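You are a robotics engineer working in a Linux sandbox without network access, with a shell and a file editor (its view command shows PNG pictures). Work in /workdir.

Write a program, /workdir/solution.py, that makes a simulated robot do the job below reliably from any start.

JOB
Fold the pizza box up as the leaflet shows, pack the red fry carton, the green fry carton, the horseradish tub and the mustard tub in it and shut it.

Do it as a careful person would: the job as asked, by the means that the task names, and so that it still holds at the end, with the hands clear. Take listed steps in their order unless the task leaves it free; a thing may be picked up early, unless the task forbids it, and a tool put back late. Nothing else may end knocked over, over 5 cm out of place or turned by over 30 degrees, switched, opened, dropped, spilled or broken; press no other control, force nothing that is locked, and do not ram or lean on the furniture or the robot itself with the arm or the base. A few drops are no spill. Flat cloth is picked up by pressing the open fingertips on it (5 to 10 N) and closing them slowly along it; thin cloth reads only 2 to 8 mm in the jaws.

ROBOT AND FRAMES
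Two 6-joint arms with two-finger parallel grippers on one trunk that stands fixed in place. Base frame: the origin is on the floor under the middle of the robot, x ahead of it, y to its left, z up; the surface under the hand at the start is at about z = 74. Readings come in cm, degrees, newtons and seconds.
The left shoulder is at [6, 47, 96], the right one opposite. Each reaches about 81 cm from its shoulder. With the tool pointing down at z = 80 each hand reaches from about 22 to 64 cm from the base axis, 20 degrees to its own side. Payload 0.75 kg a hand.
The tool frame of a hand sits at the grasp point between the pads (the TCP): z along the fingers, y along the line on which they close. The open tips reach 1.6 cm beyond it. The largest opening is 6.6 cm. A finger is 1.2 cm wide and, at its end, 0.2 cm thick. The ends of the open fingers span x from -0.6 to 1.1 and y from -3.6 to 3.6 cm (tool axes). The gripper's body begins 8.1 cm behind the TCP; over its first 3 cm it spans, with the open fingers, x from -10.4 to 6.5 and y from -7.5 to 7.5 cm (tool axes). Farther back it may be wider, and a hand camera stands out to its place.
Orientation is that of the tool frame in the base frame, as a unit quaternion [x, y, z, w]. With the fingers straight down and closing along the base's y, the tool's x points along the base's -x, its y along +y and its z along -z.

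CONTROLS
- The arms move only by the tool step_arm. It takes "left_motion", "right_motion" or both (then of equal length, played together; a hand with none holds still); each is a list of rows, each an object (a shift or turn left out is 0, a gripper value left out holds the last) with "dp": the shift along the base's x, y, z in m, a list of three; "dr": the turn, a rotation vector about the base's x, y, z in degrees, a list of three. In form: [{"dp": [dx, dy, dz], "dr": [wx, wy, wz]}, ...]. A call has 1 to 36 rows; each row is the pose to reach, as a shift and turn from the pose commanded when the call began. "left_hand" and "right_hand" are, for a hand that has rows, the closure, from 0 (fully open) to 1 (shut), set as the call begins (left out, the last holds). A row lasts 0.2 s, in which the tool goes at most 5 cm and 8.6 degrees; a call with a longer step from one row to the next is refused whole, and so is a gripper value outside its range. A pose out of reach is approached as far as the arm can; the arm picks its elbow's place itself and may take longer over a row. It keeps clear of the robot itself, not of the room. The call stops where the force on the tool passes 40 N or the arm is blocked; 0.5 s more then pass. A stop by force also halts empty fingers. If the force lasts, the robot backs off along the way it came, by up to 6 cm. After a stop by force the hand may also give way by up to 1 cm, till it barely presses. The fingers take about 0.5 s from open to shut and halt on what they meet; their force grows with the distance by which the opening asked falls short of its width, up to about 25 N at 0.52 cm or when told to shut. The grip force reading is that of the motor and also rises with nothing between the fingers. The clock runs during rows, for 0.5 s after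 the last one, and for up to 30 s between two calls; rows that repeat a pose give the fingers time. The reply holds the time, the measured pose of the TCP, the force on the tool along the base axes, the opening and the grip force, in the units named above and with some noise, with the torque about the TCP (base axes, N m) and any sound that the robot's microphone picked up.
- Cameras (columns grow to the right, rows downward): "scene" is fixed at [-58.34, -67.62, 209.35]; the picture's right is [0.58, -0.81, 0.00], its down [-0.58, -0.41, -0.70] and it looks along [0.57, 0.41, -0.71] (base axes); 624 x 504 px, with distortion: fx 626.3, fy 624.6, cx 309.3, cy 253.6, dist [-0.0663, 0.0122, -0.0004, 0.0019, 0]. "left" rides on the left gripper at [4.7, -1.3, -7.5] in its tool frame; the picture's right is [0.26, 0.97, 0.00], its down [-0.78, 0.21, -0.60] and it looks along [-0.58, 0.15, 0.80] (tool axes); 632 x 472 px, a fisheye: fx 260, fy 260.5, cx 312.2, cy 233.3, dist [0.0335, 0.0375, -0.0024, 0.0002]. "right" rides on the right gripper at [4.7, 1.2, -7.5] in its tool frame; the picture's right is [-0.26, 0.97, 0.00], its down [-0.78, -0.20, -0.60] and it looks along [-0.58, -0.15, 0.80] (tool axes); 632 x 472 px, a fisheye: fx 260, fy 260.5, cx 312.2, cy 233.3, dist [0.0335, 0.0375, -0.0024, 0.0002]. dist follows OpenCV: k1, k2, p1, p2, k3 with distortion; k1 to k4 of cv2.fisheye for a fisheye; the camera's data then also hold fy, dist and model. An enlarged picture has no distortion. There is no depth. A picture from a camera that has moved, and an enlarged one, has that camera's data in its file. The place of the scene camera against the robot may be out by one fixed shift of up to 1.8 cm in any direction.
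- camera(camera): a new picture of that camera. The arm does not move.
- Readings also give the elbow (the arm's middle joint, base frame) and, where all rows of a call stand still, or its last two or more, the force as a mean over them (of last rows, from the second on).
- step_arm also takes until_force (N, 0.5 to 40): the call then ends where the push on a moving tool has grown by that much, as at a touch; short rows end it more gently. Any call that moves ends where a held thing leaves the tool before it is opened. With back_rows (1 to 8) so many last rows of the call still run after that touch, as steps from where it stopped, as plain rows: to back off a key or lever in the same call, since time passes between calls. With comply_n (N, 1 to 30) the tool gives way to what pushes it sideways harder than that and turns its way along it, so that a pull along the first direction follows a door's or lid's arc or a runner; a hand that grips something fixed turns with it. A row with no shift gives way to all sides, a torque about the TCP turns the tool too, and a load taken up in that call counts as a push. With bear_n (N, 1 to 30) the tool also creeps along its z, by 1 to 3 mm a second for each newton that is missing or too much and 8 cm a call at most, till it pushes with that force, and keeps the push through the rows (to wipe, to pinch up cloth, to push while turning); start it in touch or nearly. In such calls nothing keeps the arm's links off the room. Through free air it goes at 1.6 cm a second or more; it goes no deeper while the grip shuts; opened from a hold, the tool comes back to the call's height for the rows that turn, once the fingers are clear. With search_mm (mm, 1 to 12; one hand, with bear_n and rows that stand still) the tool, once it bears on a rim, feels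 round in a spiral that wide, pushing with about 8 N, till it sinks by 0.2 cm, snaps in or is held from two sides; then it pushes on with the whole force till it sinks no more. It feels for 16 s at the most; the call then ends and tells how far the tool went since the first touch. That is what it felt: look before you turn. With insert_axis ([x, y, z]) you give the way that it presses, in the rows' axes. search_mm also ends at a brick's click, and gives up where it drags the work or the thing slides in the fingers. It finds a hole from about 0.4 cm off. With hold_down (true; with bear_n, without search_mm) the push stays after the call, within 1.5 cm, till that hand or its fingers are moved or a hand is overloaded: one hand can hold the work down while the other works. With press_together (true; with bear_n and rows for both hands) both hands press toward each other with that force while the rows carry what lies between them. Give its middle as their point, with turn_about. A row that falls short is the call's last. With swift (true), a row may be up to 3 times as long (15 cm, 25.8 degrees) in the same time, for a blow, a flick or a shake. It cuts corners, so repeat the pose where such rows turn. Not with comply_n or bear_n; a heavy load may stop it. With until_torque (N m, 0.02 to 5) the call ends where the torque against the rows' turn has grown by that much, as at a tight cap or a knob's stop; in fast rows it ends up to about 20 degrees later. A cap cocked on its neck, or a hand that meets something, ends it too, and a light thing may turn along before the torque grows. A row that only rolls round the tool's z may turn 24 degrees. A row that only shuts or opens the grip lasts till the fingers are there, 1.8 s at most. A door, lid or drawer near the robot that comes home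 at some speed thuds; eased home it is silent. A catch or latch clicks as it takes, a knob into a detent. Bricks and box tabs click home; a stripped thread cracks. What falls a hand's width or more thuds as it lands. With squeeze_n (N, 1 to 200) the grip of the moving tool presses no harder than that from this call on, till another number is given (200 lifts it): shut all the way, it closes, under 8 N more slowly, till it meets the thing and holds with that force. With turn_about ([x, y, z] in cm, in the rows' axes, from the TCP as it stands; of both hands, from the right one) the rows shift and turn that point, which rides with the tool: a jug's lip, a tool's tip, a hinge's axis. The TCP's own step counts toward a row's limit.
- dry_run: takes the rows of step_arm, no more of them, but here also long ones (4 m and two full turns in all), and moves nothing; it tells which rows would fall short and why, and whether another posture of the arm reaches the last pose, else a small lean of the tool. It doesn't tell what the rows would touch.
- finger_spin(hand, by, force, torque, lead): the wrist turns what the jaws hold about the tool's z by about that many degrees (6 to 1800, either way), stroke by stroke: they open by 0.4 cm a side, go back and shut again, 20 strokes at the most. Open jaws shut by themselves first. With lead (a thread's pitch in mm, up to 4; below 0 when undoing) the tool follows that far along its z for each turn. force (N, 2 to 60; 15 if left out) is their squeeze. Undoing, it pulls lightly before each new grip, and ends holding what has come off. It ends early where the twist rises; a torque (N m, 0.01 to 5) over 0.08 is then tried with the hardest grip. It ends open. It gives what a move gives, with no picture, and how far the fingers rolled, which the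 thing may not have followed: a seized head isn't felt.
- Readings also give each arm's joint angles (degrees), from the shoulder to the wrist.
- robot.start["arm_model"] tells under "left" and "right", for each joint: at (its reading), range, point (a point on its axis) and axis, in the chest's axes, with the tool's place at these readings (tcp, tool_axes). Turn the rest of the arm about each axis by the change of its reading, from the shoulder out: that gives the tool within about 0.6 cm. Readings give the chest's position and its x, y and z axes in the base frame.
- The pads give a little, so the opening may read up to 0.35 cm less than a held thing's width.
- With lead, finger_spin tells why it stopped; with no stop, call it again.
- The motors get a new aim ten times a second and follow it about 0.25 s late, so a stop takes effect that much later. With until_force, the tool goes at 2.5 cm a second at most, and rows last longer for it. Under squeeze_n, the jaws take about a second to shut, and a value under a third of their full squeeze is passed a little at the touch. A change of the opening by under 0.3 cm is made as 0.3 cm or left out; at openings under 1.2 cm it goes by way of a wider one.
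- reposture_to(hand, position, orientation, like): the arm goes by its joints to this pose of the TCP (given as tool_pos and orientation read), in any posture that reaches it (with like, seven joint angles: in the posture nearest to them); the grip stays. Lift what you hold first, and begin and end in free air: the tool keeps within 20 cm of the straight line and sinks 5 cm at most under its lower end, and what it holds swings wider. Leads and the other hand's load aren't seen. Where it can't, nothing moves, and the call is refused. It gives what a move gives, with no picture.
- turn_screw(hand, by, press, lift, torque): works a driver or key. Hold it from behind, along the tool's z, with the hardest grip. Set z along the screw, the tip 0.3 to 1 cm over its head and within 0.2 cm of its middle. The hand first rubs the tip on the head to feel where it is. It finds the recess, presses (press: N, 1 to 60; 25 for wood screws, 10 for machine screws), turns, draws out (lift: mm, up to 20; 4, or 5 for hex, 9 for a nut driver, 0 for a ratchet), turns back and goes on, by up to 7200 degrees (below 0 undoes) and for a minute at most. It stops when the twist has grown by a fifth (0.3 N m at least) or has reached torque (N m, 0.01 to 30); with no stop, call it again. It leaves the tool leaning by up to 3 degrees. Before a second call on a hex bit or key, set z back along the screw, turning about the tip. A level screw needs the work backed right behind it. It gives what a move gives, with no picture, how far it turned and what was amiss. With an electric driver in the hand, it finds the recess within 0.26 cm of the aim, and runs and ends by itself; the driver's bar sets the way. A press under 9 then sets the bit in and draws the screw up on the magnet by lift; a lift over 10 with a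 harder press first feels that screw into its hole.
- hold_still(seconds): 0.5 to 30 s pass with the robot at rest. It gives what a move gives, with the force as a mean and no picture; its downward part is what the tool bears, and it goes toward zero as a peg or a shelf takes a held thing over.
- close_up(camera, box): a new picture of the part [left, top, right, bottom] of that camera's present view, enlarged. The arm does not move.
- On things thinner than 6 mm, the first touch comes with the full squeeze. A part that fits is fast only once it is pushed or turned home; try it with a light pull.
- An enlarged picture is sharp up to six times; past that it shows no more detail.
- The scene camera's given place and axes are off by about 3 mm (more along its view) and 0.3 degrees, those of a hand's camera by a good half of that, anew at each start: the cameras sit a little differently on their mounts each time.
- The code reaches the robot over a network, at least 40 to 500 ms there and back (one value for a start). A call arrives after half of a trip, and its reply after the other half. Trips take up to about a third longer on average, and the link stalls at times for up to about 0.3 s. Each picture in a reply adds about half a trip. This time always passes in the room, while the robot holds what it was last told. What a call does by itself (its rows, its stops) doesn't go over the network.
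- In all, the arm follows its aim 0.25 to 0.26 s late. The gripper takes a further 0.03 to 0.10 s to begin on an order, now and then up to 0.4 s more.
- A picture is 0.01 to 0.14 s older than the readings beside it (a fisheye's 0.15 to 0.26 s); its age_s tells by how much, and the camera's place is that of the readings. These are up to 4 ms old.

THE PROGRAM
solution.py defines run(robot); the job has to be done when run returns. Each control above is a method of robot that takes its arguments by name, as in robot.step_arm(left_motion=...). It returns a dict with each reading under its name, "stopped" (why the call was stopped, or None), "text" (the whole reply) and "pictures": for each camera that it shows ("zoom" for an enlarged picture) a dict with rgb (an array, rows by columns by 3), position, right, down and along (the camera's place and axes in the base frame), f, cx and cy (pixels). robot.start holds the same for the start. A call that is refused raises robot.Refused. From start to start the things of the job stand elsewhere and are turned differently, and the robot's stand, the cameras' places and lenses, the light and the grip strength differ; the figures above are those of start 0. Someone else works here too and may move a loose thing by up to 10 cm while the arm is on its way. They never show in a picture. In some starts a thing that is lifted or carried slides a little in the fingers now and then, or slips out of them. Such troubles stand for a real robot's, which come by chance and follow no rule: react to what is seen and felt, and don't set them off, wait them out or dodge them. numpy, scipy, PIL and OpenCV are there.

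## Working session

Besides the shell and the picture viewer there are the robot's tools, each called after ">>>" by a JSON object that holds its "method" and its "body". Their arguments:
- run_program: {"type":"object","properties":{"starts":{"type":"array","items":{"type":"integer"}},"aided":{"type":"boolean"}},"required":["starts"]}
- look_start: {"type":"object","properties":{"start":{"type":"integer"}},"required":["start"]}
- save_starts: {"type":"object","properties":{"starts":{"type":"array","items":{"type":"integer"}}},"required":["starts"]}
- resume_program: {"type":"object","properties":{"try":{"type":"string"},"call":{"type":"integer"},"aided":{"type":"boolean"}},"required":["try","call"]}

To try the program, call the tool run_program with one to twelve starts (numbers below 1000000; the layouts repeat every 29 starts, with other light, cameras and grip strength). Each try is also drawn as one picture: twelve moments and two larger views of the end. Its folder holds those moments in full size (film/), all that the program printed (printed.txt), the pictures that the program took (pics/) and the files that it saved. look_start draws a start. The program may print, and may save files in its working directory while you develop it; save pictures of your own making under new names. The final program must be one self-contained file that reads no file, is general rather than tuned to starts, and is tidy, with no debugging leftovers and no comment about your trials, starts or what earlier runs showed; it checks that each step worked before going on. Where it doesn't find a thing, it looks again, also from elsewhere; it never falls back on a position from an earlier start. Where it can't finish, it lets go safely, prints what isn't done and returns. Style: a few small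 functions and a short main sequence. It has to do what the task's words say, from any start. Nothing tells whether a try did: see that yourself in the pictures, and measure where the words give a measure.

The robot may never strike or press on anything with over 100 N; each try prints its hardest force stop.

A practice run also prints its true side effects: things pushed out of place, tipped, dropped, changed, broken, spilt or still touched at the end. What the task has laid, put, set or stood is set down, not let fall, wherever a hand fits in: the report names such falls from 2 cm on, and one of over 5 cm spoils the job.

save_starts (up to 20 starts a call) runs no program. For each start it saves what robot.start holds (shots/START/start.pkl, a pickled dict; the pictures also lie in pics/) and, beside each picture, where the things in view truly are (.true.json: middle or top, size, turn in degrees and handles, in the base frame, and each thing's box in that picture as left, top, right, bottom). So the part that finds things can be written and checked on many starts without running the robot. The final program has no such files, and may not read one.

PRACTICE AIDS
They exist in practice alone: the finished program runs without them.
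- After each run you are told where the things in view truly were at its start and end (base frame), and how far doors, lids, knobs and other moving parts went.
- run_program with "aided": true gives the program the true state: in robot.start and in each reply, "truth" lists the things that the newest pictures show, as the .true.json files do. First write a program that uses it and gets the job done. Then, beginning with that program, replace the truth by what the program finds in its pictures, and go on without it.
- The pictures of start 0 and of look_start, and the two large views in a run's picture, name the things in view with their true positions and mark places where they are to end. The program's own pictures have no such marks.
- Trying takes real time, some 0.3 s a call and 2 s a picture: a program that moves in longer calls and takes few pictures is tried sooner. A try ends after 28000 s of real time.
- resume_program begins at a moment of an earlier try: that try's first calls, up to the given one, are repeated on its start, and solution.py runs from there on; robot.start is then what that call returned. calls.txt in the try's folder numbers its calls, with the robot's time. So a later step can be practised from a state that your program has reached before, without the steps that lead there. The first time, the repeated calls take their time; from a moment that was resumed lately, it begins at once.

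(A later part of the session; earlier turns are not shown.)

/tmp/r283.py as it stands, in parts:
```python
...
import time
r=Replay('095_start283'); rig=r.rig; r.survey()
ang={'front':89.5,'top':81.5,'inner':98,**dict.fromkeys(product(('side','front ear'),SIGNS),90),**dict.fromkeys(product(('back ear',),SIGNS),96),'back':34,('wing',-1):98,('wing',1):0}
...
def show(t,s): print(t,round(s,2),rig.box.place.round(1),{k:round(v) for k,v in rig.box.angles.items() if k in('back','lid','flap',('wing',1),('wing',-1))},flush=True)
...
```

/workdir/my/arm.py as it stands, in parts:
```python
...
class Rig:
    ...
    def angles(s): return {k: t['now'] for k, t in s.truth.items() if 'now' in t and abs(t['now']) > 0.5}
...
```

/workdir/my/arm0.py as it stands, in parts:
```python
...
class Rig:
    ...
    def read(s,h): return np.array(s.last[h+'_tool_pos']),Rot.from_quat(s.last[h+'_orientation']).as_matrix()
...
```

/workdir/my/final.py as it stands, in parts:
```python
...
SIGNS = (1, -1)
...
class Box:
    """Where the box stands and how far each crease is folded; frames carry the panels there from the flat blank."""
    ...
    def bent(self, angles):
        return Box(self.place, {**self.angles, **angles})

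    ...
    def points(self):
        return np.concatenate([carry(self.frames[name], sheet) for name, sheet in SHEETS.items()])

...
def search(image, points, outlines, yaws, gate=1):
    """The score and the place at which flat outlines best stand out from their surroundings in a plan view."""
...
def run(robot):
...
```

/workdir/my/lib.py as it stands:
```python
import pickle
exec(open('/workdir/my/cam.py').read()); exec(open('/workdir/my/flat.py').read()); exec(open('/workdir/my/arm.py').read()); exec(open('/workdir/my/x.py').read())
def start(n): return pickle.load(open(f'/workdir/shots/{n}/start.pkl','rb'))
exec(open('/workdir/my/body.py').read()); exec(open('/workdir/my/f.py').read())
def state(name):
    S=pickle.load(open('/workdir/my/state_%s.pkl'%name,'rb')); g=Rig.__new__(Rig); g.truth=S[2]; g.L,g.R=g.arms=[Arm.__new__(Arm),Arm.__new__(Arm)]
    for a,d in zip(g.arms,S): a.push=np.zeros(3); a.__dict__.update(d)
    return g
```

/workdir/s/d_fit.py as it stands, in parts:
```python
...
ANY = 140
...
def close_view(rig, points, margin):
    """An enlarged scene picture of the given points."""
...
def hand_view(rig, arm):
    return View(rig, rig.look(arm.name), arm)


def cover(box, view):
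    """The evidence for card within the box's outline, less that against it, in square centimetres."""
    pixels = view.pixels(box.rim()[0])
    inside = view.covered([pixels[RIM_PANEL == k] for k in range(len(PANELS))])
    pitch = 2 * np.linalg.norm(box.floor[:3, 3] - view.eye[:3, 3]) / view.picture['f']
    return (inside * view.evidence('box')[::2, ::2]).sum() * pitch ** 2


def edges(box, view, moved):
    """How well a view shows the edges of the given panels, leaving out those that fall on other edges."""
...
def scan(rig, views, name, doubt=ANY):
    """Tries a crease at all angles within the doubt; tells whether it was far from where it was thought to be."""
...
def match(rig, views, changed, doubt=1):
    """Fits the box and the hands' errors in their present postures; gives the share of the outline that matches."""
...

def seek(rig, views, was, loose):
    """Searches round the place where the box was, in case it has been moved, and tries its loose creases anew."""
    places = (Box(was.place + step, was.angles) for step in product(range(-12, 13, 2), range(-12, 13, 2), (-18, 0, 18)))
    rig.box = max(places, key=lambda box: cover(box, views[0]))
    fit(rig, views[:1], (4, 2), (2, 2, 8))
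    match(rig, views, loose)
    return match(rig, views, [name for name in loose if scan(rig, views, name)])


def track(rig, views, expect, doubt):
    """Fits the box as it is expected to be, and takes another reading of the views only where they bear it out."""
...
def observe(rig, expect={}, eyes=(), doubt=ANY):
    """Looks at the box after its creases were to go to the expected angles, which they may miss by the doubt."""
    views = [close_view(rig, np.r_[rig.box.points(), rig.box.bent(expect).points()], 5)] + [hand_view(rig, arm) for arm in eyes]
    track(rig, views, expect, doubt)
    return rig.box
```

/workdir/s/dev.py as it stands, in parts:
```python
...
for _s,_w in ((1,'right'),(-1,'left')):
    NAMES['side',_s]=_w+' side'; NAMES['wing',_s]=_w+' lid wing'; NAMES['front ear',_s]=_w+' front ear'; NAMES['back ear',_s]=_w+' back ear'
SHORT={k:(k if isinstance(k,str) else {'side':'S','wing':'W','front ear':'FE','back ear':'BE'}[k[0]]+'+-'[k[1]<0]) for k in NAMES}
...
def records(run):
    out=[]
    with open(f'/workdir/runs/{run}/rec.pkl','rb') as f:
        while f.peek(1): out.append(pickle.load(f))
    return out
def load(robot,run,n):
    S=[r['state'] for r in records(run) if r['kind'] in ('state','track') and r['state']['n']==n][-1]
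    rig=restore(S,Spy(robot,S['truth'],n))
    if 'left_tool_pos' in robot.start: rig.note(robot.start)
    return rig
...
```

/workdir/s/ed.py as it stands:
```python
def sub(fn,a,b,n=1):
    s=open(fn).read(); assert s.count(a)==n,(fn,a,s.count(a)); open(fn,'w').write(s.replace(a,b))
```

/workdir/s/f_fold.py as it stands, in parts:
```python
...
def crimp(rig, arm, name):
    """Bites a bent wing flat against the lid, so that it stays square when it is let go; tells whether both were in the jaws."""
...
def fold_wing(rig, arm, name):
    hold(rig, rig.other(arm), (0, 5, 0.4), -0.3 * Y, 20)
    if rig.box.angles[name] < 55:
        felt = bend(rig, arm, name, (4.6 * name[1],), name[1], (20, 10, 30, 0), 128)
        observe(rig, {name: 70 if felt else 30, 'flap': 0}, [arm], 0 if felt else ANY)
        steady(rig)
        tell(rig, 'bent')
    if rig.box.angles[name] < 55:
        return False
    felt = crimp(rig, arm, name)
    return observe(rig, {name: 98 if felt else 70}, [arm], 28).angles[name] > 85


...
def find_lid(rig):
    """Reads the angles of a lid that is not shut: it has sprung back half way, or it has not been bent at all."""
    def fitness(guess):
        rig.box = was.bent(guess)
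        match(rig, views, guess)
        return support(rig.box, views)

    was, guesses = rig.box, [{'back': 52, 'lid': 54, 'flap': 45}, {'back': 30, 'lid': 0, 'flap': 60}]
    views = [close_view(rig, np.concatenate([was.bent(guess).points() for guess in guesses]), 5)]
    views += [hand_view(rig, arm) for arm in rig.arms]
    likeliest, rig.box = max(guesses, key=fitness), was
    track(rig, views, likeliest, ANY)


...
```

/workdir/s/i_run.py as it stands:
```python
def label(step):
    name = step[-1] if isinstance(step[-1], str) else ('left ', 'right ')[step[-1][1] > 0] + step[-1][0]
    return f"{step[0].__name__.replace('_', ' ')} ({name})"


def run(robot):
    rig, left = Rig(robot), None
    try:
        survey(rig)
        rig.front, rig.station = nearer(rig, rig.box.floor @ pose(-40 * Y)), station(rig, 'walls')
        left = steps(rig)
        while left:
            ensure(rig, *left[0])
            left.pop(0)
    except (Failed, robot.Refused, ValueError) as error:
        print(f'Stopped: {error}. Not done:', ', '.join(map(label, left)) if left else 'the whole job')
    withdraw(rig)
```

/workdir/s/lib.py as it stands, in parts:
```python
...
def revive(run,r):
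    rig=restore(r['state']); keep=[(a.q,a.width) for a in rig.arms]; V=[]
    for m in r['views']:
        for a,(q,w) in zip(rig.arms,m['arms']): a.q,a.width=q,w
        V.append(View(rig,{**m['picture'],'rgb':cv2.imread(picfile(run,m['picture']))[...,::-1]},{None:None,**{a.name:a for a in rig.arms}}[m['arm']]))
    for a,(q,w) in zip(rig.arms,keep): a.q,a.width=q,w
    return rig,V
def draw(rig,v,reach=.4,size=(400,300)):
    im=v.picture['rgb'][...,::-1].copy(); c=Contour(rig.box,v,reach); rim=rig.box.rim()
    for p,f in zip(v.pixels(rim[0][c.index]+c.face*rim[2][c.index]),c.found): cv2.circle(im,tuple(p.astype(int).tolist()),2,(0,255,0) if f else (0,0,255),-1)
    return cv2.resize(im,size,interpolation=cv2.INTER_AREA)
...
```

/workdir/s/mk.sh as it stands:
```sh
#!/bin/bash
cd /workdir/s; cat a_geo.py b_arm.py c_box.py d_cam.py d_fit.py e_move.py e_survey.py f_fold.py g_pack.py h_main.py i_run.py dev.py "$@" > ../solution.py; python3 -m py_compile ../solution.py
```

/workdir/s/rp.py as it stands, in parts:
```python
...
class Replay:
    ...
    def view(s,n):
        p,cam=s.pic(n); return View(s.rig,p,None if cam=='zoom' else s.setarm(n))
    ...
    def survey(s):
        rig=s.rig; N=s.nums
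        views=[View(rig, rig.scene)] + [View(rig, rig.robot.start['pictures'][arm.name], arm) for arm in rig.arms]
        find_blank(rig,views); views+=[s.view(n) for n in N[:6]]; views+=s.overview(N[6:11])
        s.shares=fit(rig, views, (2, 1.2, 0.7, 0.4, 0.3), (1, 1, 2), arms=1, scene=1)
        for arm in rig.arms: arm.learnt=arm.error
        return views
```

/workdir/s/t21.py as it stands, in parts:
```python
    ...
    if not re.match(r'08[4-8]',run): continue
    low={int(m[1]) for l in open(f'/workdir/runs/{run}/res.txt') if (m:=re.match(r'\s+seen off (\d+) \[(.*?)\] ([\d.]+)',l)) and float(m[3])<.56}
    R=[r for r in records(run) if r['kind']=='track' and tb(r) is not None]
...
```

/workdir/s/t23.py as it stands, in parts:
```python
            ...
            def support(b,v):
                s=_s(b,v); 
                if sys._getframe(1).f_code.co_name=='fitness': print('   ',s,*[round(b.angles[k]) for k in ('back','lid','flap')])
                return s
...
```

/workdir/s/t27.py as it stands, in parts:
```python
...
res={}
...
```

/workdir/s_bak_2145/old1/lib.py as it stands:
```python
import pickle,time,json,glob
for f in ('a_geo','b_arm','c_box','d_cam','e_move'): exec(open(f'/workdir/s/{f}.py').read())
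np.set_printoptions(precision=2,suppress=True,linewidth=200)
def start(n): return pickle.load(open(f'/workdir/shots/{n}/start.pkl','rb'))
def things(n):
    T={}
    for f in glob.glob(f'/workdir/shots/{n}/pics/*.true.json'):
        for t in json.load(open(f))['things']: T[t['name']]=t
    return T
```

```bash
cd /workdir/s; sed -i 's/^r=Replay/track=_track; r=Replay/' /tmp/r283.py; (time python3 /tmp/r283.py 2>&1 | grep -v better | cut -c1-900) & cd /workdir/runs; python3 - <<'E'
import glob,re,collections
W=[];
for f in sorted(glob.glob('/workdir/runs/0[78]*_start*/res.txt')):
    L=open(f).read().split('\n')
    for i,l in enumerate(L):
        if l.startswith('crimp'):
            blk=L[i:i+16]
            sh=[b for b in blk if re.search(r'\] shut ',b)][:1]
            dn=[b for b in blk if 'DONE' in b][:1]
            se=[b for b in blk if 'seen' in b and 'W' in b][:1]
            if not sh or not dn: continue
            w=float(sh[0].split('] shut ')[1].split()[0]); W.append((round(w,2),'NOT' in dn[0]))
            if 'NOT DONE' in dn[0] or not .5<w<.75: print(f[14:-8],l[:40],'|',sh[0][:100], '|', dn[0][:80], '|', se[0][-40:] if se else '')
print(len(W),sorted(collections.Counter(W).items()))
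E
wait; grep -A9 crimp 088_start174/res.txt | cut -c1-200 | head -30
```

```text
074_start2 crimp ('wing', -1) (-1, 25) | [381 690s] shut 0.0 [-9. -4.  0.] | 38.4 13.1 74.1 -176.0  back=48 lid=1 | [385 694s] NOT DONE fold_wing ('wing', -1) | 38.4 13.1 74.1 -176.0  back=36 | 
074_start2 crimp ('wing', -1) (-1, 25) | [396 710s] shut 0.0 [-4. -2.  2.] | 38.4 13.1 74.1 -176.0  back=46 | [400 713s] NOT DONE fold_wing ('wing', -1) | 38.4 13.1 74.1 -176.0  back=36 | 
074_start2 crimp ('wing', -1) (-1, 25) | [412 730s] shut 0.0 [-8. -4.  3.] | 38.4 13.1 74.1 -176.0  back=47 | [416 734s] NOT DONE fold_wing ('wing', -1) | 38.4 13.1 74.1 -176.0  back=36 | 
075_start13 crimp ('wing', 1) (-1, 25) | [346 612s] shut 0.8 [-1.  0.  1.] | 41.4 10.2 74.1 -177.0  back=46 lid=-5 W+=172 | [350 615s] DONE fold_wing ('wing', 1) | 41.4 10.2 74.1 -177.0  back=37 W+=98 | 
075_start13 crimp ('wing', -1) (-1, 25) | [381 661s] shut 0.85 [-7. -4.  3.] | 41.3 10.2 74.1 -177.0  back=46 lid=-5 W-=172 | [385 665s] DONE fold_wing ('wing', -1) | 41.3 10.2 74.1 -177.0  back=37 W-=98 | 
075_start3 crimp ('wing', 1) (1, 5) | [380 734s] shut 0.0 [ 1. -0.  1.] | 37.9 10.4 74.1 -179.0  | [384 738s] NOT DONE fold_wing ('wing', 1) | 37.9 10.4 74.1 -179.0  | 
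075_start6 crimp ('wing', -1) (-1, 25) | [399 691s] shut 0.0 [-12.  -4.   2.] | 38.0 11.1 74.1 -173.0  back=48 | [403 695s] NOT DONE fold_wing ('wing', -1) | 38.0 11.1 74.1 -173.0  back=36 | 
075_start6 crimp ('wing', -1) (-1, 25) | [421 713s] shut 0.0 [-11.  -4.   1.] | 38.0 11.1 74.1 -173.0  back=48 | [425 717s] NOT DONE fold_wing ('wing', -1) | 38.0 11.1 74.1 -173.0  back=36 | 
075_start6 crimp ('wing', -1) (-1, 25) | [442 734s] shut 0.0 [-8. -3.  2.] | 37.9 11.1 74.1 -173.0  back=47 | [446 738s] NOT DONE fold_wing ('wing', -1) | 37.9 11.1 74.1 -173.0  back=36 | 
076_start0 crimp ('wing', -1) (-1, 25) | [427 857s] shut 0.0 [ 6.  2. -4.] | 39.0 10.3 74.1 -180.0  back=45 W-=72 | [431 861s] NOT DONE fold_wing ('wing', -1) | 39.0 10.3 74.1 -180.0  back=38 | 
076_start1 crimp ('wing', 1) (1, 25) | [389 748s] shut 0.0 [-0. -1. -6.] | 40.0 10.9 74.1 -177.0  back=45 | [393 752s] NOT DONE fold_wing ('wing', 1) | 40.0 10.9 74.1 -177.0  back=36 | 
076_start6 crimp ('wing', 1) (1, 25) | [336 642s] shut 0.0 [-1. -0. -6.] | 39.8 11.3 74.1 -176.0  back=44 | [340 646s] NOT DONE fold_wing ('wing', 1) | 39.8 11.3 74.1 -176.0  back=37 | 
076_start6 crimp ('wing', 1) (1, 25) | [351 665s] shut 0.0 [-2. -2. -7.] | 39.8 11.3 74.1 -176.0  back=46 | [355 669s] NOT DONE fold_wing ('wing', 1) | 39.8 11.3 74.1 -176.0  back=36 | 
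076_start6 crimp ('wing', 1) (1, 25) | [365 688s] shut 0.0 [ 0. -1. -6.] | 39.8 11.3 74.1 -176.0  back=46 | [369 692s] NOT DONE fold_wing ('wing', 1) | 39.8 11.3 74.1 -176.0  back=36 | 
076_start6 crimp ('wing', 1) (1, 25) | [379 710s] shut 0.0 [ 0. -2. -6.] | 39.8 11.3 74.1 -176.0  back=45 | [383 714s] NOT DONE fold_wing ('wing', 1) | 39.8 11.3 74.1 -176.0  back=36 | 
076_start8 crimp ('wing', 1) (1, 25) | [457 908s] shut 0.0 [ 4. -1. -4.] | 39.4 -10.4 74.1 -3.0  back=45 | [461 913s] NOT DONE fold_wing ('wing', 1) | 39.4 -10.4 74.1 -3.0  back=36 flap=- | 
078_start11 crimp ('wing', 1) (1, 25) | [348 644s] shut 0.0 [-1. -1. -5.] | 39.8 10.5 74.1 -176.0  back=45 | [352 647s] NOT DONE fold_wing ('wing', 1) | 39.8 10.5 74.1 -176.0  back=37 flap= | 
078_start14 crimp ('wing', -1) (-1, 25) | [463 934s] shut 0.42 [11. -2.  0.] | 39.5 10.3 74.1 179.0  lid=-5 W-=172 | [467 938s] DONE fold_wing ('wing', -1) | 39.6 10.3 74.1 179.0  back=38 W-=99 | 
078_start16 crimp ('wing', 1) (1, 25) | [394 815s] shut 0.0 [ 1. -1. -4.] | 39.1 11.1 74.1 -175.0  back=45 | [398 820s] NOT DONE fold_wing ('wing', 1) | 39.1 11.1 74.1 -175.0  back=36 | 
078_start18 crimp ('wing', 1) (1, 25) | [374 729s] shut 0.0 [-1. -1. -6.] | 39.4 10.2 74.1 -176.0  back=45 | [378 733s] NOT DONE fold_wing ('wing', 1) | 39.4 10.2 74.1 -176.0  back=36 | 
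078_start18 crimp ('wing', -1) (-1, 25) | [415 812s] shut 0.49 [14.  2.  0.] | 39.2 10.0 74.1 -177.0  lid=-5 W-=171 | [419 816s] DONE fold_wing ('wing', -1) | 39.2 10.0 74.1 -177.0  back=37 W-=98 | 
078_start23 crimp ('wing', 1) (1, 25) | [384 720s] shut 0.0 [ 0. -1. -6.] | 39.0 10.9 74.1 -173.0  back=45 | [388 724s] NOT DONE fold_wing ('wing', 1) | 39.0 10.9 74.1 -173.0  back=37 | 
080_start49 crimp ('wing', -1) (-1, 25) | [397 783s] shut 0.0 [ 1.  0. -4.] | 39.1 11.1 74.1 -178.0  back=44 | [401 787s] NOT DONE fold_wing ('wing', -1) | 39.1 11.1 74.1 -178.0  back=36 flap | 
080_start49 crimp ('wing', -1) (-1, 5) | [412 808s] shut 0.78 [ 8.  2. -2.] | 39.0 11.1 74.1 -178.0  lid=-3 W-=172 | [416 812s] DONE fold_wing ('wing', -1) | 39.0 11.1 74.1 -178.0  back=38 W-=98 | 
080_start54 crimp ('wing', -1) (-1, 25) | [400 711s] shut 0.0 [12.  3. -5.] | 41.0 10.5 74.1 -176.0  back=44 | [404 714s] NOT DONE fold_wing ('wing', -1) | 41.0 10.5 74.1 -176.0  back=36 | ff 418 [-0.81  0.28 -0.46] 0.82 W- 95/70
080_start54 crimp ('wing', -1) (-1, 5) | [414 732s] shut 0.48 [10.  1.  1.] | 40.9 10.5 74.1 -176.0  back=51 lid=-12 flap=-6 W-=70 | [418 736s] DONE fold_wing ('wing', -1) | 40.9 10.5 74.1 -176.0  back=38 flap=-3 | ff 418 [-0.81  0.28 -0.46] 0.82 W- 95/70
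082_start60 crimp ('wing', -1) (-1, 5) | [395 773s] shut 0.76 [8. 2. 1.] | 39.0 10.6 74.1 -177.0  lid=-4 flap=1 W-=172 | [399 777s] DONE fold_wing ('wing', -1) | 39.0 10.6 74.1 -177.0  back=38 W-=98 | 
082_start66 crimp ('wing', 1) (1, 5) | [421 882s] shut 0.75 [ 9. -2. -0.] | 39.4 -11.3 74.1 -5.0  back=43 lid=-3 W+=172 | [425 887s] DONE fold_wing ('wing', 1) | 39.4 -11.3 74.1 -5.0  back=38 W+=98 | 
082_start82 crimp ('wing', -1) (-1, 5) | [401 723s] shut 0.76 [10.  1. -0.] | 39.1 10.7 74.1 -178.0  back=44 lid=-5 W-=172 | [405 726s] DONE fold_wing ('wing', -1) | 39.1 10.7 74.1 -178.0  back=37 W-=98 | 
084_start100 crimp ('wing', -1) (-1, 5) | [372 745s] shut 0.78 [10.  3.  0.] | 42.5 10.1 74.1 -177.0  back=43 lid=-4 flap=-2 W-=172 | [376 749s] DONE fold_wing ('wing', -1) | 42.5 10.1 74.1 -177.0  back=38 W-=98 | 
084_start106 crimp ('wing', -1) (-1, 5) | [451 993s] shut 0.79 [10.  3. -0.] | 41.2 10.1 74.1 -176.0  lid=-4 W-=172 | [455 998s] DONE fold_wing ('wing', -1) | 41.2 10.1 74.1 -176.0  back=38 W-=98 | 
085_start121 crimp ('wing', -1) (-1, 5) | [409 760s] shut 0.76 [10.  2.  1.] | 40.0 9.9 74.1 -177.0  lid=-4 W-=172 | [413 764s] DONE fold_wing ('wing', -1) | 40.0 10.0 74.1 -177.0  back=38 W-=98 | 
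086_start146 crimp ('wing', -1) (-1, 5) | [428 760s] shut 0.75 [11.  2. -0.] | 39.8 11.4 74.1 -176.0  lid=-2 W-=172 | [432 763s] DONE fold_wing ('wing', -1) | 39.8 11.4 74.1 -176.0  back=38 W-=98 | 
086_start165 crimp ('wing', -1) (-1, 5) | [413 827s] shut 0.76 [10.  3. -0.] | 38.8 11.2 74.1 -178.0  lid=-4 W-=172 | [417 831s] DONE fold_wing ('wing', -1) | 38.8 11.2 74.1 -178.0  back=37 W-=98 | 
088_start177 crimp ('wing', -1) (-1, 5) | [454 924s] shut 0.53 [7. 2. 0.] | 39.3 11.0 74.1 -174.0  back=45 lid=-8 flap=-6 | [458 929s] NOT DONE fold_wing ('wing', -1) | 39.3 11.0 74.1 -174.0  back=37 flap | 
088_start179 crimp ('wing', 1) (1, 5) | [420 787s] shut 0.75 [-7. -2.  1.] | 39.5 10.5 74.1 -176.0  back=44 lid=-6 W+=172 | [424 791s] DONE fold_wing ('wing', 1) | 39.5 10.5 74.1 -176.0  back=36 W+=98 | 
088_start179 crimp ('wing', -1) (-1, 5) | [453 857s] shut 0.78 [10.  2. -0.] | 39.4 10.4 74.1 -177.0  W-=172 | [457 861s] DONE fold_wing ('wing', -1) | 39.4 10.4 74.1 -177.0  back=37 W-=98 | 
193 [((0.0, True), 20), ((0.42, False), 1), ((0.48, False), 1), ((0.49, False), 1), ((0.53, True), 1), ((0.54, False), 2), ((0.55, False), 1), ((0.56, False), 2), ((0.57, False), 2), ((0.58, False), 3), ((0.59, False), 11), ((0.6, False), 8), ((0.61, False), 14), ((0.62, False), 15), ((0.63, False), 7), ((0.64, False), 9), ((0.65, False), 14), ((0.66, False), 15), ((0.67, False), 11), ((0.68, False), 8), ((0.69, False), 5), ((0.7, False), 9), ((0.71, False), 3), ((0.72, False), 2), ((0.73, False), 8), ((0.74, False), 7), ((0.75, False), 3), ((0.76, False), 4), ((0.78, False), 3), ((0.79, False), 1), ((0.8, False), 1), ((0.85, False), 1)]
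0.75 [ 39.47 -10.83  -5.  ] {'back': 37, 'lid': -3, 'flap': 3, ('wing', 1): 0, ('wing', -1): 98}
Traceback (most recent call last):
  File "/tmp/r283.py", line 10, in <module>
    V=[r.view(412),r.view(413)]; show('412',track(rig,V,{w:70,'flap':0},0))
                                            ~~~~~^^^^^^^^^^^^^^^^^^^^^^^^^
  File "d_fit", line 165, in track
  File "d_fit", line 75, in close_view
AttributeError: 'R' object has no attribute 'close_up'
crimp ('wing', 1) (-1, 15)
[365 717s] biting | 39.6 11.0 74.1 -177.0  back=42 lid=3 W+=92
[366 719s] biting | 39.6 11.0 74.1 -177.0  W+=120
[367 724s] shut 0.69 [-8. -5.  3.] | 39.7 11.1 74.1 -176.0  back=47 lid=-6 W+=172
[371 727s] DONE fold_wing ('wing', 1) | 39.7 11.1 74.1 -176.0  back=37 W+=99
-- 371 fold_wing ('wing', -1)
bend ('wing', -1) (1, 10, -4.6)
[378 743s] pinched 0.19 | 39.7 11.1 74.1 -176.0  lid=-1
[379 750s] rolled 0.19 [10.  3. -2.] | 39.7 11.2 74.1 -176.0  inner=99 back=34 lid=1 flap=-22 W-=126
[384 757s] bent | 39.8 11.1 74.1 -176.0  back=37 lid=-4 flap=3 W-=71
crimp ('wing', -1) (-1, 5)
[391 773s] biting | 39.8 11.1 74.1 -176.0  back=41 lid=-1 W-=92
[392 775s] biting | 39.7 11.1 74.1 -177.0  W-=118
[393 780s] shut 0.67 [12.  2.  0.] | 39.7 11.0 74.1 -177.0  back=45 lid=-7 W-=172
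[397 784s] DONE fold_wing ('wing', -1) | 39.7 11.0 74.1 -177.0  back=38 W-=99
-- 397 fold_flap flap
hold (240, 15, 1)
bend flap (1, 70, 0)
[413 811s] pinched 0.19 | 39.7 11.0 74.1 -177.0 
[414 818s] rolled 0.19 [ -3. -10.   2.] | 39.6 11.0 74.1 -177.0  lid=1 flap=114
real	0m28.697s
user	0m36.706s
sys	0m0.201s
```

```bash
cd /workdir/s; nproc; cat > /tmp/wt.py <<'E'
exec(open('/workdir/s/rp.py').read())
from multiprocessing import Pool
def test(rig,V,w):
    was=rig.box; out=[]
    for h in (71,98):
        rig.box=was.bent({w:h}); sh=match(rig,V,{w:h}); b=rig.box
        frames = zip(b.frames.values(), b.bent({w: b.angles[w] + 9}).frames.values())
        moved = [k for k, (A, B) in enumerate(frames) if not np.allclose(A, B)]
        out.append((b.angles[w],sh,support(b,V),*[edges(b,v,moved) for v in V],*[cover(b,v)/5 for v in V]))
    return np.array(out)
def job(run):
    res=[]
    if run.startswith('095'):
        r=Replay(run); rig=r.rig; r.survey(); w=('wing',1)
        ang={'front':89.5,'top':81.5,'inner':98,**dict.fromkeys(product(('side','front ear'),SIGNS),90),**dict.fromkeys(product(('back ear',),SIGNS),96),'back':37,'lid':-3,'flap':3,('wing',-1):98,('wing',1):0}
        rig.box=Box((39.47,-10.83,-5),ang); match(rig,[r.view(404),r.view(405)],{})
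        rig.box=rig.box.bent({w:70}); match(rig,[r.view(416),r.view(417)],{w:70})
        return [(run,w,98,72,test(rig,[r.view(425),r.view(426)],w))]
    L=open(f'/workdir/runs/{run}/res.txt').read().split('\n')
    for r in records(run):
        if r['kind']=='track' and r['sure']==28:
            (w,e),=r['expect'].items(); n=r['state']['n']
            sh=[l for l in L if re.match(r'\[(\d+) \d+s\] shut ',l) and n-4<=int(l[1:].split()[0])<=n]
            if not sh: continue
            t=98 if re.search(r'W[+-]=1[67]\d',sh[-1]) else 72
            if t==98 and int(run[:3])<85: continue
            rig,V=revive(run,r); res.append((run,w,e,t,test(rig,V,w)))
    return res
import os
runs=['095_start283']+[d.split('/')[-2] for d in sorted(glob.glob('/workdir/runs/0[78]*/rec.pkl')) if int(d.split('/')[-2][:3]) in (78,80,85,86,88)]
def safe(run):
    try: return job(run)
    except Exception as e: print(run,repr(e)); return []
with Pool(os.cpu_count()) as p: R=sum(p.map(safe,runs,1),[])
pickle.dump(R,open('/tmp/wt.pkl','wb'))
E
time OMP_NUM_THREADS=1 OPENBLAS_NUM_THREADS=1 timeout 170 python3 /tmp/wt.py; python3 - <<'E'
import pickle,numpy as np
np.set_printoptions(precision=1,suppress=True,linewidth=200)
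R=pickle.load(open('/tmp/wt.pkl','rb'))
for t in (72,98):
    S=[r for r in R if r[3]==t]; print('truth',t,len(S))
    S.sort(key=lambda r:(r[4][1]-r[4][0])[3:].sum())
    for r in (S if t==72 else S[:16]):
        d=r[4][1]-r[4][0]; print(r[0],r[1][1],r[2],r[4][:,0],'dsh %.2f'%d[1],'dsup',d[2],d[3:],'sum %.1f'%d[3:].sum())
E
```

```text
2
truth 72 2
095_start283 1 98 [72.5 75.2] dsh -0.00 dsup -3.0 [-0.3  0.  -0.1 -1.2] sum -1.6
088_start177 -1 98 [71.5 72.5] dsh 0.00 dsup -2.0 [-0.6  0.1 -0.  -0.9] sum -1.4
truth 98 70
088_start191 -1 98 [96.9 97.5] dsh 0.02 dsup 5.0 [ 0.  0. -0. -2.] sum -2.0
085_start135 -1 98 [98.5 99.1] dsh -0.00 dsup -4.0 [-0.6  0.   0.  -0.9] sum -1.4
086_start151 -1 98 [98.5 99.4] dsh 0.00 dsup -2.0 [ 0.  -0.5 -0.  -0.4] sum -0.9
085_start121 -1 98 [99.1 99.4] dsh 0.01 dsup -1.0 [-0.4 -0.5  0.   0.2] sum -0.7
086_start156 -1 98 [99.1 99.5] dsh 0.00 dsup 2.0 [ 0.2  0.  -0.  -0.8] sum -0.7
088_start177 -1 98 [99.3 99.9] dsh 0.00 dsup 1.0 [ 0.  -0.5 -0.  -0.1] sum -0.6
088_start190 -1 98 [99.  99.6] dsh 0.00 dsup 0.0 [ 0.   0.  -0.  -0.4] sum -0.5
086_start172 -1 98 [99.3 99.6] dsh 0.00 dsup 3.0 [-0.   0.   0.  -0.3] sum -0.3
085_start123 -1 98 [99.  99.3] dsh 0.00 dsup 0.0 [ 0.   0.   0.  -0.3] sum -0.2
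088_start181 -1 98 [98.9 99.3] dsh 0.01 dsup 0.0 [ 0.1  0.  -0.  -0.2] sum -0.2
086_start149 -1 98 [98.7 99.3] dsh 0.00 dsup -2.0 [-0.2  0.  -0.   0.1] sum -0.1
086_start164 1 98 [95.6 97.9] dsh 0.00 dsup -1.0 [ 0.   0.  -0.   0.1] sum 0.0
088_start176 -1 98 [96.2 97.7] dsh 0.01 dsup -1.0 [ 0.  -0.3  0.   0.4] sum 0.1
086_start160 -1 98 [98.2 98.9] dsh 0.00 dsup 2.0 [ 0.5  0.5 -0.1 -0.7] sum 0.2
085_start140 -1 98 [ 99. 100.] dsh -0.01 dsup 3.0 [ 1.2  0.  -0.1 -0.9] sum 0.2
086_start146 -1 98 [97.6 98.2] dsh -0.00 dsup -1.0 [ 0.4  0.   0.  -0.1] sum 0.3
real	2m39.266s
user	5m3.554s
sys	0m5.178s
```

```bash
python3 - <<'E'
import pickle,numpy as np
np.set_printoptions(precision=1,suppress=True,linewidth=200)
R=pickle.load(open('/tmp/wt.pkl','rb'))
S=[r for r in R if r[3]==98]
print(np.sort([r[4][0,0] for r in S]))
for r in S:
    if r[4][0,0]<92:
        d=r[4][1]-r[4][0]; print(r[0],r[1][1],r[2],r[4][:,0],'dsh %.2f'%d[1],'dsup',d[2],d[3:],'sum %.1f'%d[3:].sum())
E
cd /workdir/s; cat > /tmp/w2.py <<'E'
exec(open('/tmp/wt.py').read().split('def job')[0])
for run,ns in (('080_start54',(402,403,404,416,417,418)),('080_start49',(399,400,401)),('078_start11',(350,351,352))):
  for r in records(run):
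    if r['kind']=='track' and r['state']['n'] in ns and r['expect']:
        (w,e),=r['expect'].items(); rig,V=revive(run,r); o=test(rig,V,w); d=o[1]-o[0]
        print(run,r['state']['n'],e,r['sure'],o[:,0],'dsh %.2f'%d[1],d[2],d[3:],flush=True)
E
timeout 60 python3 /tmp/w2.py & 
cat > /tmp/w3.py <<'E'
exec(open('/tmp/wt.py').read().split('def job')[0])
r=Replay('095_start283'); rig=r.rig; r.survey(); w=('wing',1)
ang={'front':89.5,'top':81.5,'inner':98,**dict.fromkeys(product(('side','front ear'),SIGNS),90),**dict.fromkeys(product(('back ear',),SIGNS),96),'back':37,'lid':-3,'flap':3,('wing',-1):98,('wing',1):0}
rig.box=Box((39.47,-10.83,-5),ang); print(match(rig,[r.view(404),r.view(405)],{}))
for n in (412,416):
    rig.box=rig.box.bent({w:70} if n==412 else {}); print(n,match(rig,[r.view(n),r.view(n+1)],{w:70} if n==412 else {}),rig.box.place,rig.box.angles[w],rig.box.angles['back'],rig.box.angles['lid'])
was=rig.box
for e in (70,98):
    V=[r.view(425),r.view(426)]; rig.box=was.bent({w:e}); s=match(rig,V,{w:e}); a=rig.box.angles[w]; far=scan(rig,V,w,28); print(e,s,a,far,rig.box.angles[w],flush=True)
E
timeout 60 python3 /tmp/w3.py; wait
```

```text
[67.3 68.4 68.6 68.8 69.  69.1 69.4 69.6 69.8 69.9 69.9 70.1 70.1 70.6 70.6 70.7 70.9 71.  71.  71.1 71.1 71.3 71.3 71.3 71.3 71.3 71.3 71.3 71.3 71.4 71.4 71.5 71.6 71.6 71.8 71.8 72.3 74.4 75.1
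 75.2 75.5 76.3 76.4 76.6 79.4 82.2 82.4 83.6 83.9 84.9 85.5 86.7 95.6 96.2 96.9 97.6 97.9 98.2 98.4 98.5 98.5 98.7 98.9 99.  99.  99.  99.1 99.1 99.3 99.3]
085_start121 1 98 [75.5 99.2] dsh -0.00 dsup 2.0 [13.   0.4  0.   0.1] sum 13.6
085_start123 1 98 [76.6 98.3] dsh -0.00 dsup -3.0 [12.5  0.8  0.   0.2] sum 13.6
085_start128 1 98 [69. 98.] dsh 0.00 dsup 0.0 [ 0.   1.4 -0.   1. ] sum 2.4
085_start128 -1 98 [71.4 99.2] dsh 0.15 dsup 11.0 [ 0.  10.5  0.   8.6] sum 19.1
085_start129 1 98 [75.2 98.3] dsh -0.01 dsup 0.0 [ 6.4  1.6 -0.   1.2] sum 9.2
085_start129 -1 98 [76.3 99.5] dsh 0.06 dsup 26.0 [8.7 9.7 2.1 7.2] sum 27.7
085_start132 1 98 [82.2 99. ] dsh -0.00 dsup 3.0 [ 5.6  0.5 -0.   0.6] sum 6.7
085_start132 -1 98 [71.4 99.5] dsh 0.08 dsup 26.0 [ 1.4 11.9  2.7  7. ] sum 23.1
085_start134 1 98 [83.9 99.6] dsh 0.00 dsup 13.0 [5.9 0.7 0.  0. ] sum 6.8
085_start134 -1 98 [71.3 99.6] dsh 0.00 dsup 18.0 [-0.3  9.9  2.   9. ] sum 20.6
085_start135 1 98 [ 70.7 100.6] dsh 0.00 dsup 7.0 [ 8.2 13.8  0.   2.1] sum 24.1
085_start138 -1 98 [68.4 99.5] dsh 0.00 dsup 4.0 [ 0.   1.7 -0.   0.6] sum 2.3
085_start138 1 98 [71.3 99.9] dsh 0.02 dsup 12.0 [ 0.  11.6  0.   7.8] sum 19.5
085_start140 1 98 [79.4 98.3] dsh 0.02 dsup 8.0 [0.2 7.4 0.  4. ] sum 11.6
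085_start141 1 98 [69.9 97.2] dsh 0.01 dsup -4.0 [ 0.   3.8 -0.   0.1] sum 3.9
085_start142 1 98 [70.1 96. ] dsh 0.00 dsup -1.0 [2.2 1.5 0.  0.4] sum 4.1
085_start142 -1 98 [85.5 99. ] dsh 0.12 dsup 14.0 [-0.6  5.3  0.3  2.6] sum 7.7
085_start144 1 98 [74.4 99.2] dsh -0.02 dsup 0.0 [ 4.   2.3 -0.   0.2] sum 6.4
085_start144 -1 98 [71.8 98.9] dsh 0.01 dsup 14.0 [ 0.  11.7 -0.   9.5] sum 21.1
086_start146 1 98 [70.6 98.4] dsh 0.00 dsup 9.0 [16.7 12.6 -0.   2.6] sum 31.9
086_start149 1 98 [86.7 99.8] dsh 0.02 dsup 9.0 [3.2 0.1 0.  0.1] sum 3.4
086_start151 1 98 [ 68.8 100.9] dsh 0.01 dsup 3.0 [1.  2.5 0.  0.5] sum 4.0
086_start153 -1 98 [69.9 99.2] dsh 0.00 dsup 8.0 [13.   1.  -0.   0.8] sum 14.8
086_start153 1 98 [71.5 99.6] dsh 0.11 dsup 33.0 [17.1 10.5  3.6 10.5] sum 41.7
086_start154 1 98 [82.4 98.8] dsh 0.03 dsup -1.0 [3.5 0.  0.1 0. ] sum 3.6
086_start154 -1 98 [ 71.3 100. ] dsh 0.08 dsup 27.0 [6.5 9.9 2.4 8.2] sum 26.9
086_start155 1 98 [ 68.6 102.7] dsh 0.00 dsup -1.0 [0.  3.4 0.  0. ] sum 3.4
086_start155 -1 98 [ 71.3 100.5] dsh 0.11 dsup 13.0 [ 0.   9.5  0.  10.4] sum 20.0
086_start156 1 98 [71.8 98.6] dsh 0.00 dsup 11.0 [16.   8.1 -0.   6.7] sum 30.8
086_start160 1 98 [71.1 98.2] dsh 0.00 dsup 5.0 [ 1.7 10.9  0.   1.5] sum 14.2
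086_start164 -1 98 [75.1 99.1] dsh -0.01 dsup 52.0 [12.   8.   3.8  8. ] sum 31.8
086_start165 1 98 [ 83.6 100.7] dsh -0.00 dsup -4.0 [ 5.9  1.  -0.   0.4] sum 7.3
086_start172 1 98 [71.6 99. ] dsh 0.00 dsup 54.0 [19.5 12.6  1.9  3.9] sum 37.9
088_start174 1 98 [69.8 99.6] dsh 0.00 dsup 30.0 [16.1  2.8  1.4 -0.1] sum 20.2
088_start174 -1 98 [71.3 99.7] dsh 0.06 dsup 21.0 [ 2.1 10.7  1.   9.7] sum 23.6
088_start176 1 98 [69.6 98.8] dsh 0.00 dsup 5.0 [ 0.5  0.5 -0.1  0.7] sum 1.6
088_start177 1 98 [70.6 98.3] dsh 0.01 dsup 4.0 [14.9  1.2 -0.1  0.4] sum 16.4
088_start179 1 98 [71. 98.] dsh 0.00 dsup 0.0 [ 0.  20.   0.   2.4] sum 22.4
088_start179 -1 98 [72.3 98.8] dsh 0.13 dsup 17.0 [ 0.  11.4  0.  10.5] sum 21.8
088_start181 1 98 [71.  98.7] dsh 0.00 dsup 14.0 [12.2 12.3  0.3  0.6] sum 25.4
088_start186 1 98 [76.4 99.2] dsh -0.03 dsup 22.0 [12.8  2.6 -0.   0.1] sum 15.5
088_start186 -1 98 [67.3 99.3] dsh 0.08 dsup 23.0 [11.3 10.4  1.9  9. ] sum 32.6
088_start188 1 98 [ 69.1 100.7] dsh 0.00 dsup 2.0 [ 0.   2.7 -0.   0.2] sum 2.8
088_start188 -1 98 [ 71.3 100. ] dsh 0.00 dsup 10.0 [ 0.  11.7 -0.  10.5] sum 22.2
088_start190 1 98 [70.9 99.3] dsh 0.00 dsup 4.0 [ 7.9  9.9 -0.   1.4] sum 19.2
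088_start191 1 98 [71.1 98.6] dsh 0.01 dsup 12.0 [ 2.4 14.  -0.   2.6] sum 19.0
088_start192 1 98 [84.9 97.1] dsh -0.00 dsup -6.0 [ 7.1  1.1 -0.   1. ] sum 9.2
088_start192 -1 98 [71.3 99.2] dsh 0.06 dsup 17.0 [ 1.9 10.5  2.   8.8] sum 23.1
088_start195 1 98 [ 69.4 100.1] dsh -0.00 dsup -7.0 [ 0.   2.7  0.  -0.1] sum 2.6
088_start195 -1 98 [71.6 99.3] dsh 0.01 dsup 9.0 [ 0.  10.4  0.   9.3] sum 19.7
088_start196 -1 98 [70.1 98. ] dsh -0.00 dsup 3.0 [0.  1.7 0.  0.2] sum 1.8
088_start196 1 98 [71.3 99.3] dsh 0.08 dsup 15.0 [ 0.  10.4  0.   9.4] sum 19.8
080_start54 403 72 True [70.57 94.12] dsh -0.04 -27.0 [-2.7  -3.2  -1.12 -0.6 ]
080_start54 417 98 True [71.   95.03] dsh -0.04 -39.0 [-5.86 -0.37 -1.21 -8.32]
080_start49 400 72 True [72.37 72.8 ] dsh -0.00 -1.0 [-0.4   0.    0.   -0.01]
078_start11 351 72 True [70.57 99.53] dsh -0.01 -25.0 [-12.5   -0.87  -0.1   -1.93]
0.75
412 0.5098012646793135 [ 39.51 -10.84  -4.92] 71.53601054396276 36.12616689384306 -2.9122247306831204
416 0.7607361963190185 [ 39.5  -10.85  -4.74] 71.53601054396276 37.16227234073424 -3.6975362229084157
70 0.6968503937007874 72.38409048870422 False 72.38409048870422
98 0.7461139896373057 96.87011698006432 False 96.87011698006432
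```

```bash
cd /workdir/s; cat >> /tmp/w3.py <<'E'
rig.box=was
for k in range(2):
    V=[r.view(425),r.view(426)]; o=test(rig,V,w); print(o.round(2), (o[1]-o[0])[3:].sum()); rig.box=was
ims=[]
for e in (70,98):
    V=[r.view(425),r.view(426)]; rig.box=was.bent({w:e}); match(rig,V,{w:e}); ims+=[draw(rig,v,size=(632,472)) for v in V]
    b=rig.box; print(e,b.angles[w],b.angles['back'],b.angles['lid'],b.place)
    frames = zip(b.frames.values(), b.bent({w: b.angles[w] + 9}).frames.values())
    moved = [k for k, (A, B) in enumerate(frames) if not np.allclose(A, B)]
    print([round(edges(b,v,moved),1) for v in V],[round(cover(b,v)/5,1) for v in V],support(b,V))
show(ims,2)
E
timeout 100 python3 /tmp/w3.py
```

```text
0.75
412 0.5098012646793135 [ 39.51 -10.84  -4.92] 71.53601054396276 36.12616689384306 -2.9122247306831204
416 0.7607361963190185 [ 39.5  -10.85  -4.74] 71.53601054396276 37.16227234073424 -3.6975362229084157
70 0.6968503937007874 72.38409048870422 False 72.38409048870422
98 0.7461139896373057 96.87011698006432 False 96.87011698006432
[[ 73.5    0.75 250.     0.    -8.18  20.7  174.24]
 [ 96.87   0.75 216.     0.    -1.95  20.69 166.83]] -1.2017201122397019
[[ 73.5    0.75 250.     0.    -8.18  20.7  174.24]
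 [ 96.87   0.75 216.     0.    -1.95  20.69 166.83]] -1.2017201122397019
70 73.36884951664867 38.159325188506934 -3.9197076032082165 [ 39.45 -10.78  -4.  ]
[np.float32(0.0), np.float32(-8.1)] [np.float64(20.7), np.float64(174.2)] 252
98 96.87011698006432 37.976201597410245 -4.233767423639229 [ 39.45 -10.79  -4.07]
[np.float32(0.0), np.float32(-2.0)] [np.float64(20.7), np.float64(166.8)] 216
```

View /workdir/my/a.png

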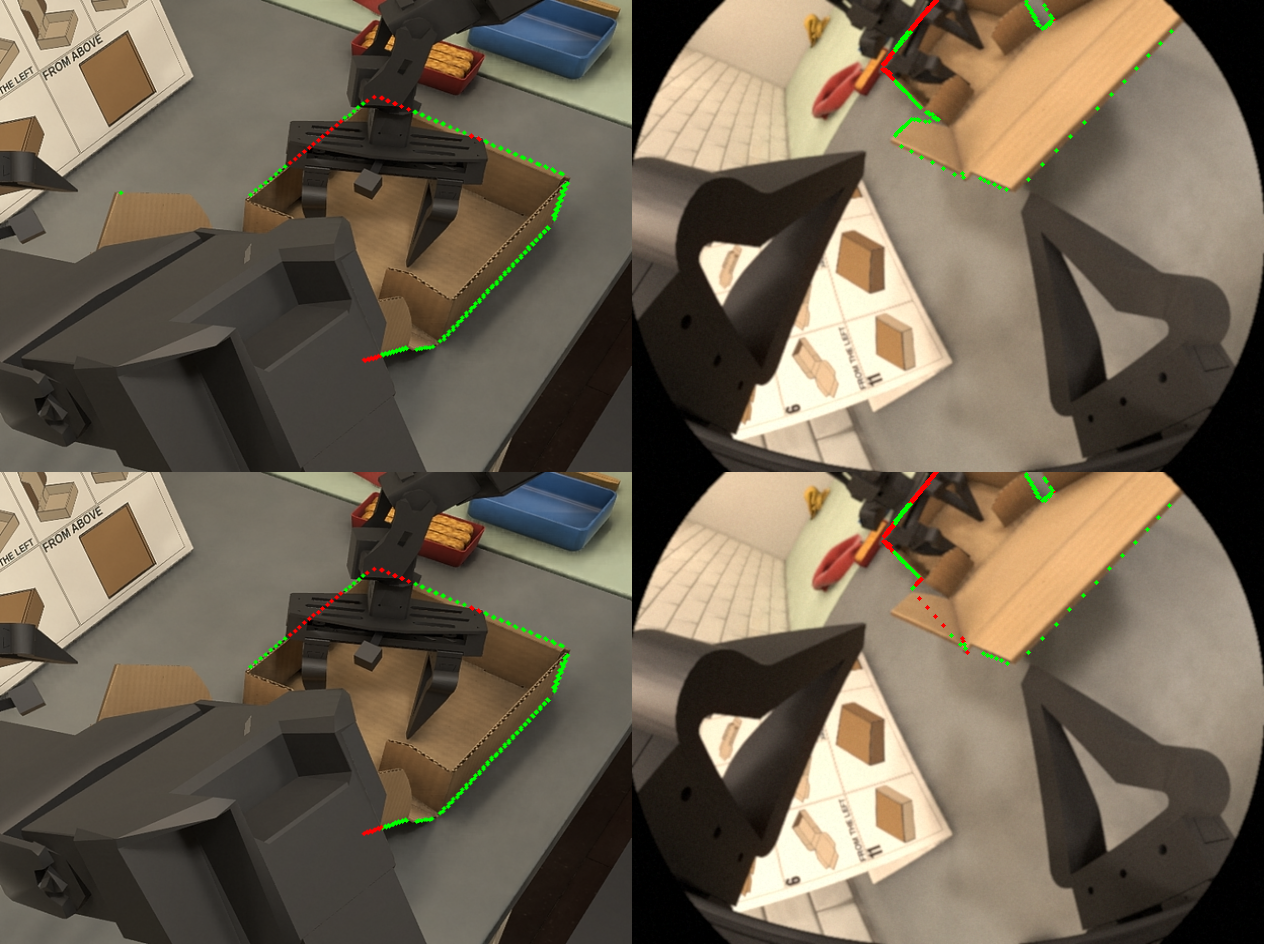

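```bash
cd /workdir/s; python3 - <<'E'
from ed import sub
import inspect; print(inspect.signature(sub))
def rep(f,a,b):
    t=open(f).read(); assert t.count(a)==1,(f,a); open(f,'w').write(t.replace(a,b))
rep('d_fit.py','''def seek(rig, views, was, loose):''','''def likeliest(rig, views, guesses, favour=0):
    """The guess at some creases' angles that puts most of the outline on edges; the first is favoured by so many points."""
    def fitness(guess):
        rig.box = was.bent(guess)
        match(rig, views, guess)
        return support(rig.box, views) + favour * (guess is guesses[0])

    was = rig.box
    best, rig.box = max(guesses, key=fitness), was
    return best


def seek(rig, views, was, loose):''')
rep('f_fold.py','''    felt = crimp(rig, arm, name)
    return observe(rig, {name: 98 if felt else 70}, [arm], 28).angles[name] > 85
''','''    felt, square, sprung = crimp(rig, arm, name), {name: 98}, {name: 70}
    views = [close_view(rig, np.r_[rig.box.points(), rig.box.bent(square).points()], 5), hand_view(rig, arm)]
    bitten = felt and likeliest(rig, views, [square, sprung], 15) is square
    track(rig, views, square if bitten else sprung, 28)
    return bitten and rig.box.angles[name] > 85
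''')
rep('f_fold.py','''    def fitness(guess):
        rig.box = was.bent(guess)
        match(rig, views, guess)
        return support(rig.box, views)

    was, guesses = rig.box, [{'back': 52, 'lid': 54, 'flap': 45}, {'back': 30, 'lid': 0, 'flap': 60}]
    views = [close_view(rig, np.concatenate([was.bent(guess).points() for guess in guesses]), 5)]
    views += [hand_view(rig, arm) for arm in rig.arms]
    likeliest, rig.box = max(guesses, key=fitness), was
    track(rig, views, likeliest, ANY)
''','''    guesses = [{'back': 52, 'lid': 54, 'flap': 45}, {'back': 30, 'lid': 0, 'flap': 60}]
    views = [close_view(rig, np.concatenate([rig.box.bent(guess).points() for guess in guesses]), 5)]
    views += [hand_view(rig, arm) for arm in rig.arms]
    track(rig, views, likeliest(rig, views, guesses), ANY)
''')
open('f_fold.py','a').write('''def wing_out(rig):
    """Whether there is card beside the shut lid, where a wing lies that has come down on a side wall."""
    view = close_view(rig, rig.box.points(), 8)
    return any(cover(rig.box.bent({('wing', s): 0}), view) > cover(rig.box, view) + 15 for s in SIGNS)


''')
rep('i_run.py','''            left.pop(0)
''','''            left.pop(0)
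        if wing_out(rig):
            print('Not done: a wing of the lid has come down outside the box')
''')
E
tail -n 14 f_fold.py; grep -n "likeliest" *.py | cut -c1-100
cat > /tmp/w4.py <<'E'
exec(open('/workdir/s/rp.py').read())
for d in sorted(glob.glob('/workdir/runs/08[68]*/rec.pkl')):
    run=d.split('/')[-2]; r=[r for r in records(run) if r['kind']=='track'][-1]
    if r['expect'].get('lid')!=93: continue
    rig,V=revive(run,r); rig.box=rig.box.bent(r['expect'])
    print(run,[round(cover(rig.box.bent({('wing', s): 0}), V[0]) - cover(rig.box, V[0])) for s in SIGNS],end='; ',flush=True)
E
cat > /tmp/w5.py <<'E'
exec(open('/tmp/w3.py').read().split('was=rig.box')[0])
V=[r.view(425),r.view(426)]; sq,sp={w:98},{w:70}
print('bitten',likeliest(rig,V,[sq,sp],15) is sq, rig.box.angles[w])
rig.box=Box((35.7,-3.5,-7),{**ang,'back':88,'lid':93,'flap':86,w:98}); V=[r.view(678)]
print([round(cover(rig.box.bent({('wing', s): 0}), V[0]) - cover(rig.box, V[0])) for s in SIGNS])
E
timeout 60 python3 /tmp/w4.py & timeout 60 python3 /tmp/w5.py; wait; echo
```

```text
(fn, a, b, n=1)
    rig.box = rig.box.bent({'flap': 86})
    angles = observe(rig, {'back': 88, name: 93}, rig.arms).angles
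    if angles['back'] + angles[name] > 173 and not tubs_show(rig, helper):
        return True
    find_lid(rig)
    return False


def wing_out(rig):
    """Whether there is card beside the shut lid, where a wing lies that has come down on a side wall."""
    view = close_view(rig, rig.box.points(), 8)
    return any(cover(rig.box.bent({('wing', s): 0}), view) > cover(rig.box, view) + 15 for s in SIGNS)


d_fit.py:134:def likeliest(rig, views, guesses, favour=0):
f_fold.py:399:    bitten = felt and likeliest(rig, views, [square, sprung], 15) is square
f_fold.py:509:    track(rig, views, likeliest(rig, views, guesses), ANY)
086_start146 [-10, -45]; 086_start149 [-48, -47]; 086_start151 [-26, -38]; 086_start153 [-25, -7]; 086_start154 [-4, -2]; 086_start155 [-5, -19]; 086_start156 [-29, -46]; 086_start160 [-8, -39]; 086_start164 [-11, -52]; 086_start165 [-7, -45]; 086_start172 [-7, -49]; 088_start174 [-13, -11]; 088_start176 [0, -38]; 088_start177 [-32, -44]; 088_start179 [3, -20]; 088_start181 [-4, -44]; 088_start186 [-33, -43]; 088_start188 [0, 0]; 088_start190 [-10, -41]; 088_start192 [-13, -45]; 088_start195 [-5, 0]; 088_start196 [0, -7]; 0.75
412 0.5098012646793135 [ 39.51 -10.84  -4.92] 71.53601054396276 36.12616689384306 -2.9122247306831204
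416 0.7607361963190185 [ 39.5  -10.85  -4.74] 71.53601054396276 37.16227234073424 -3.6975362229084157
bitten True 71.53601054396276
[22, -28]
```

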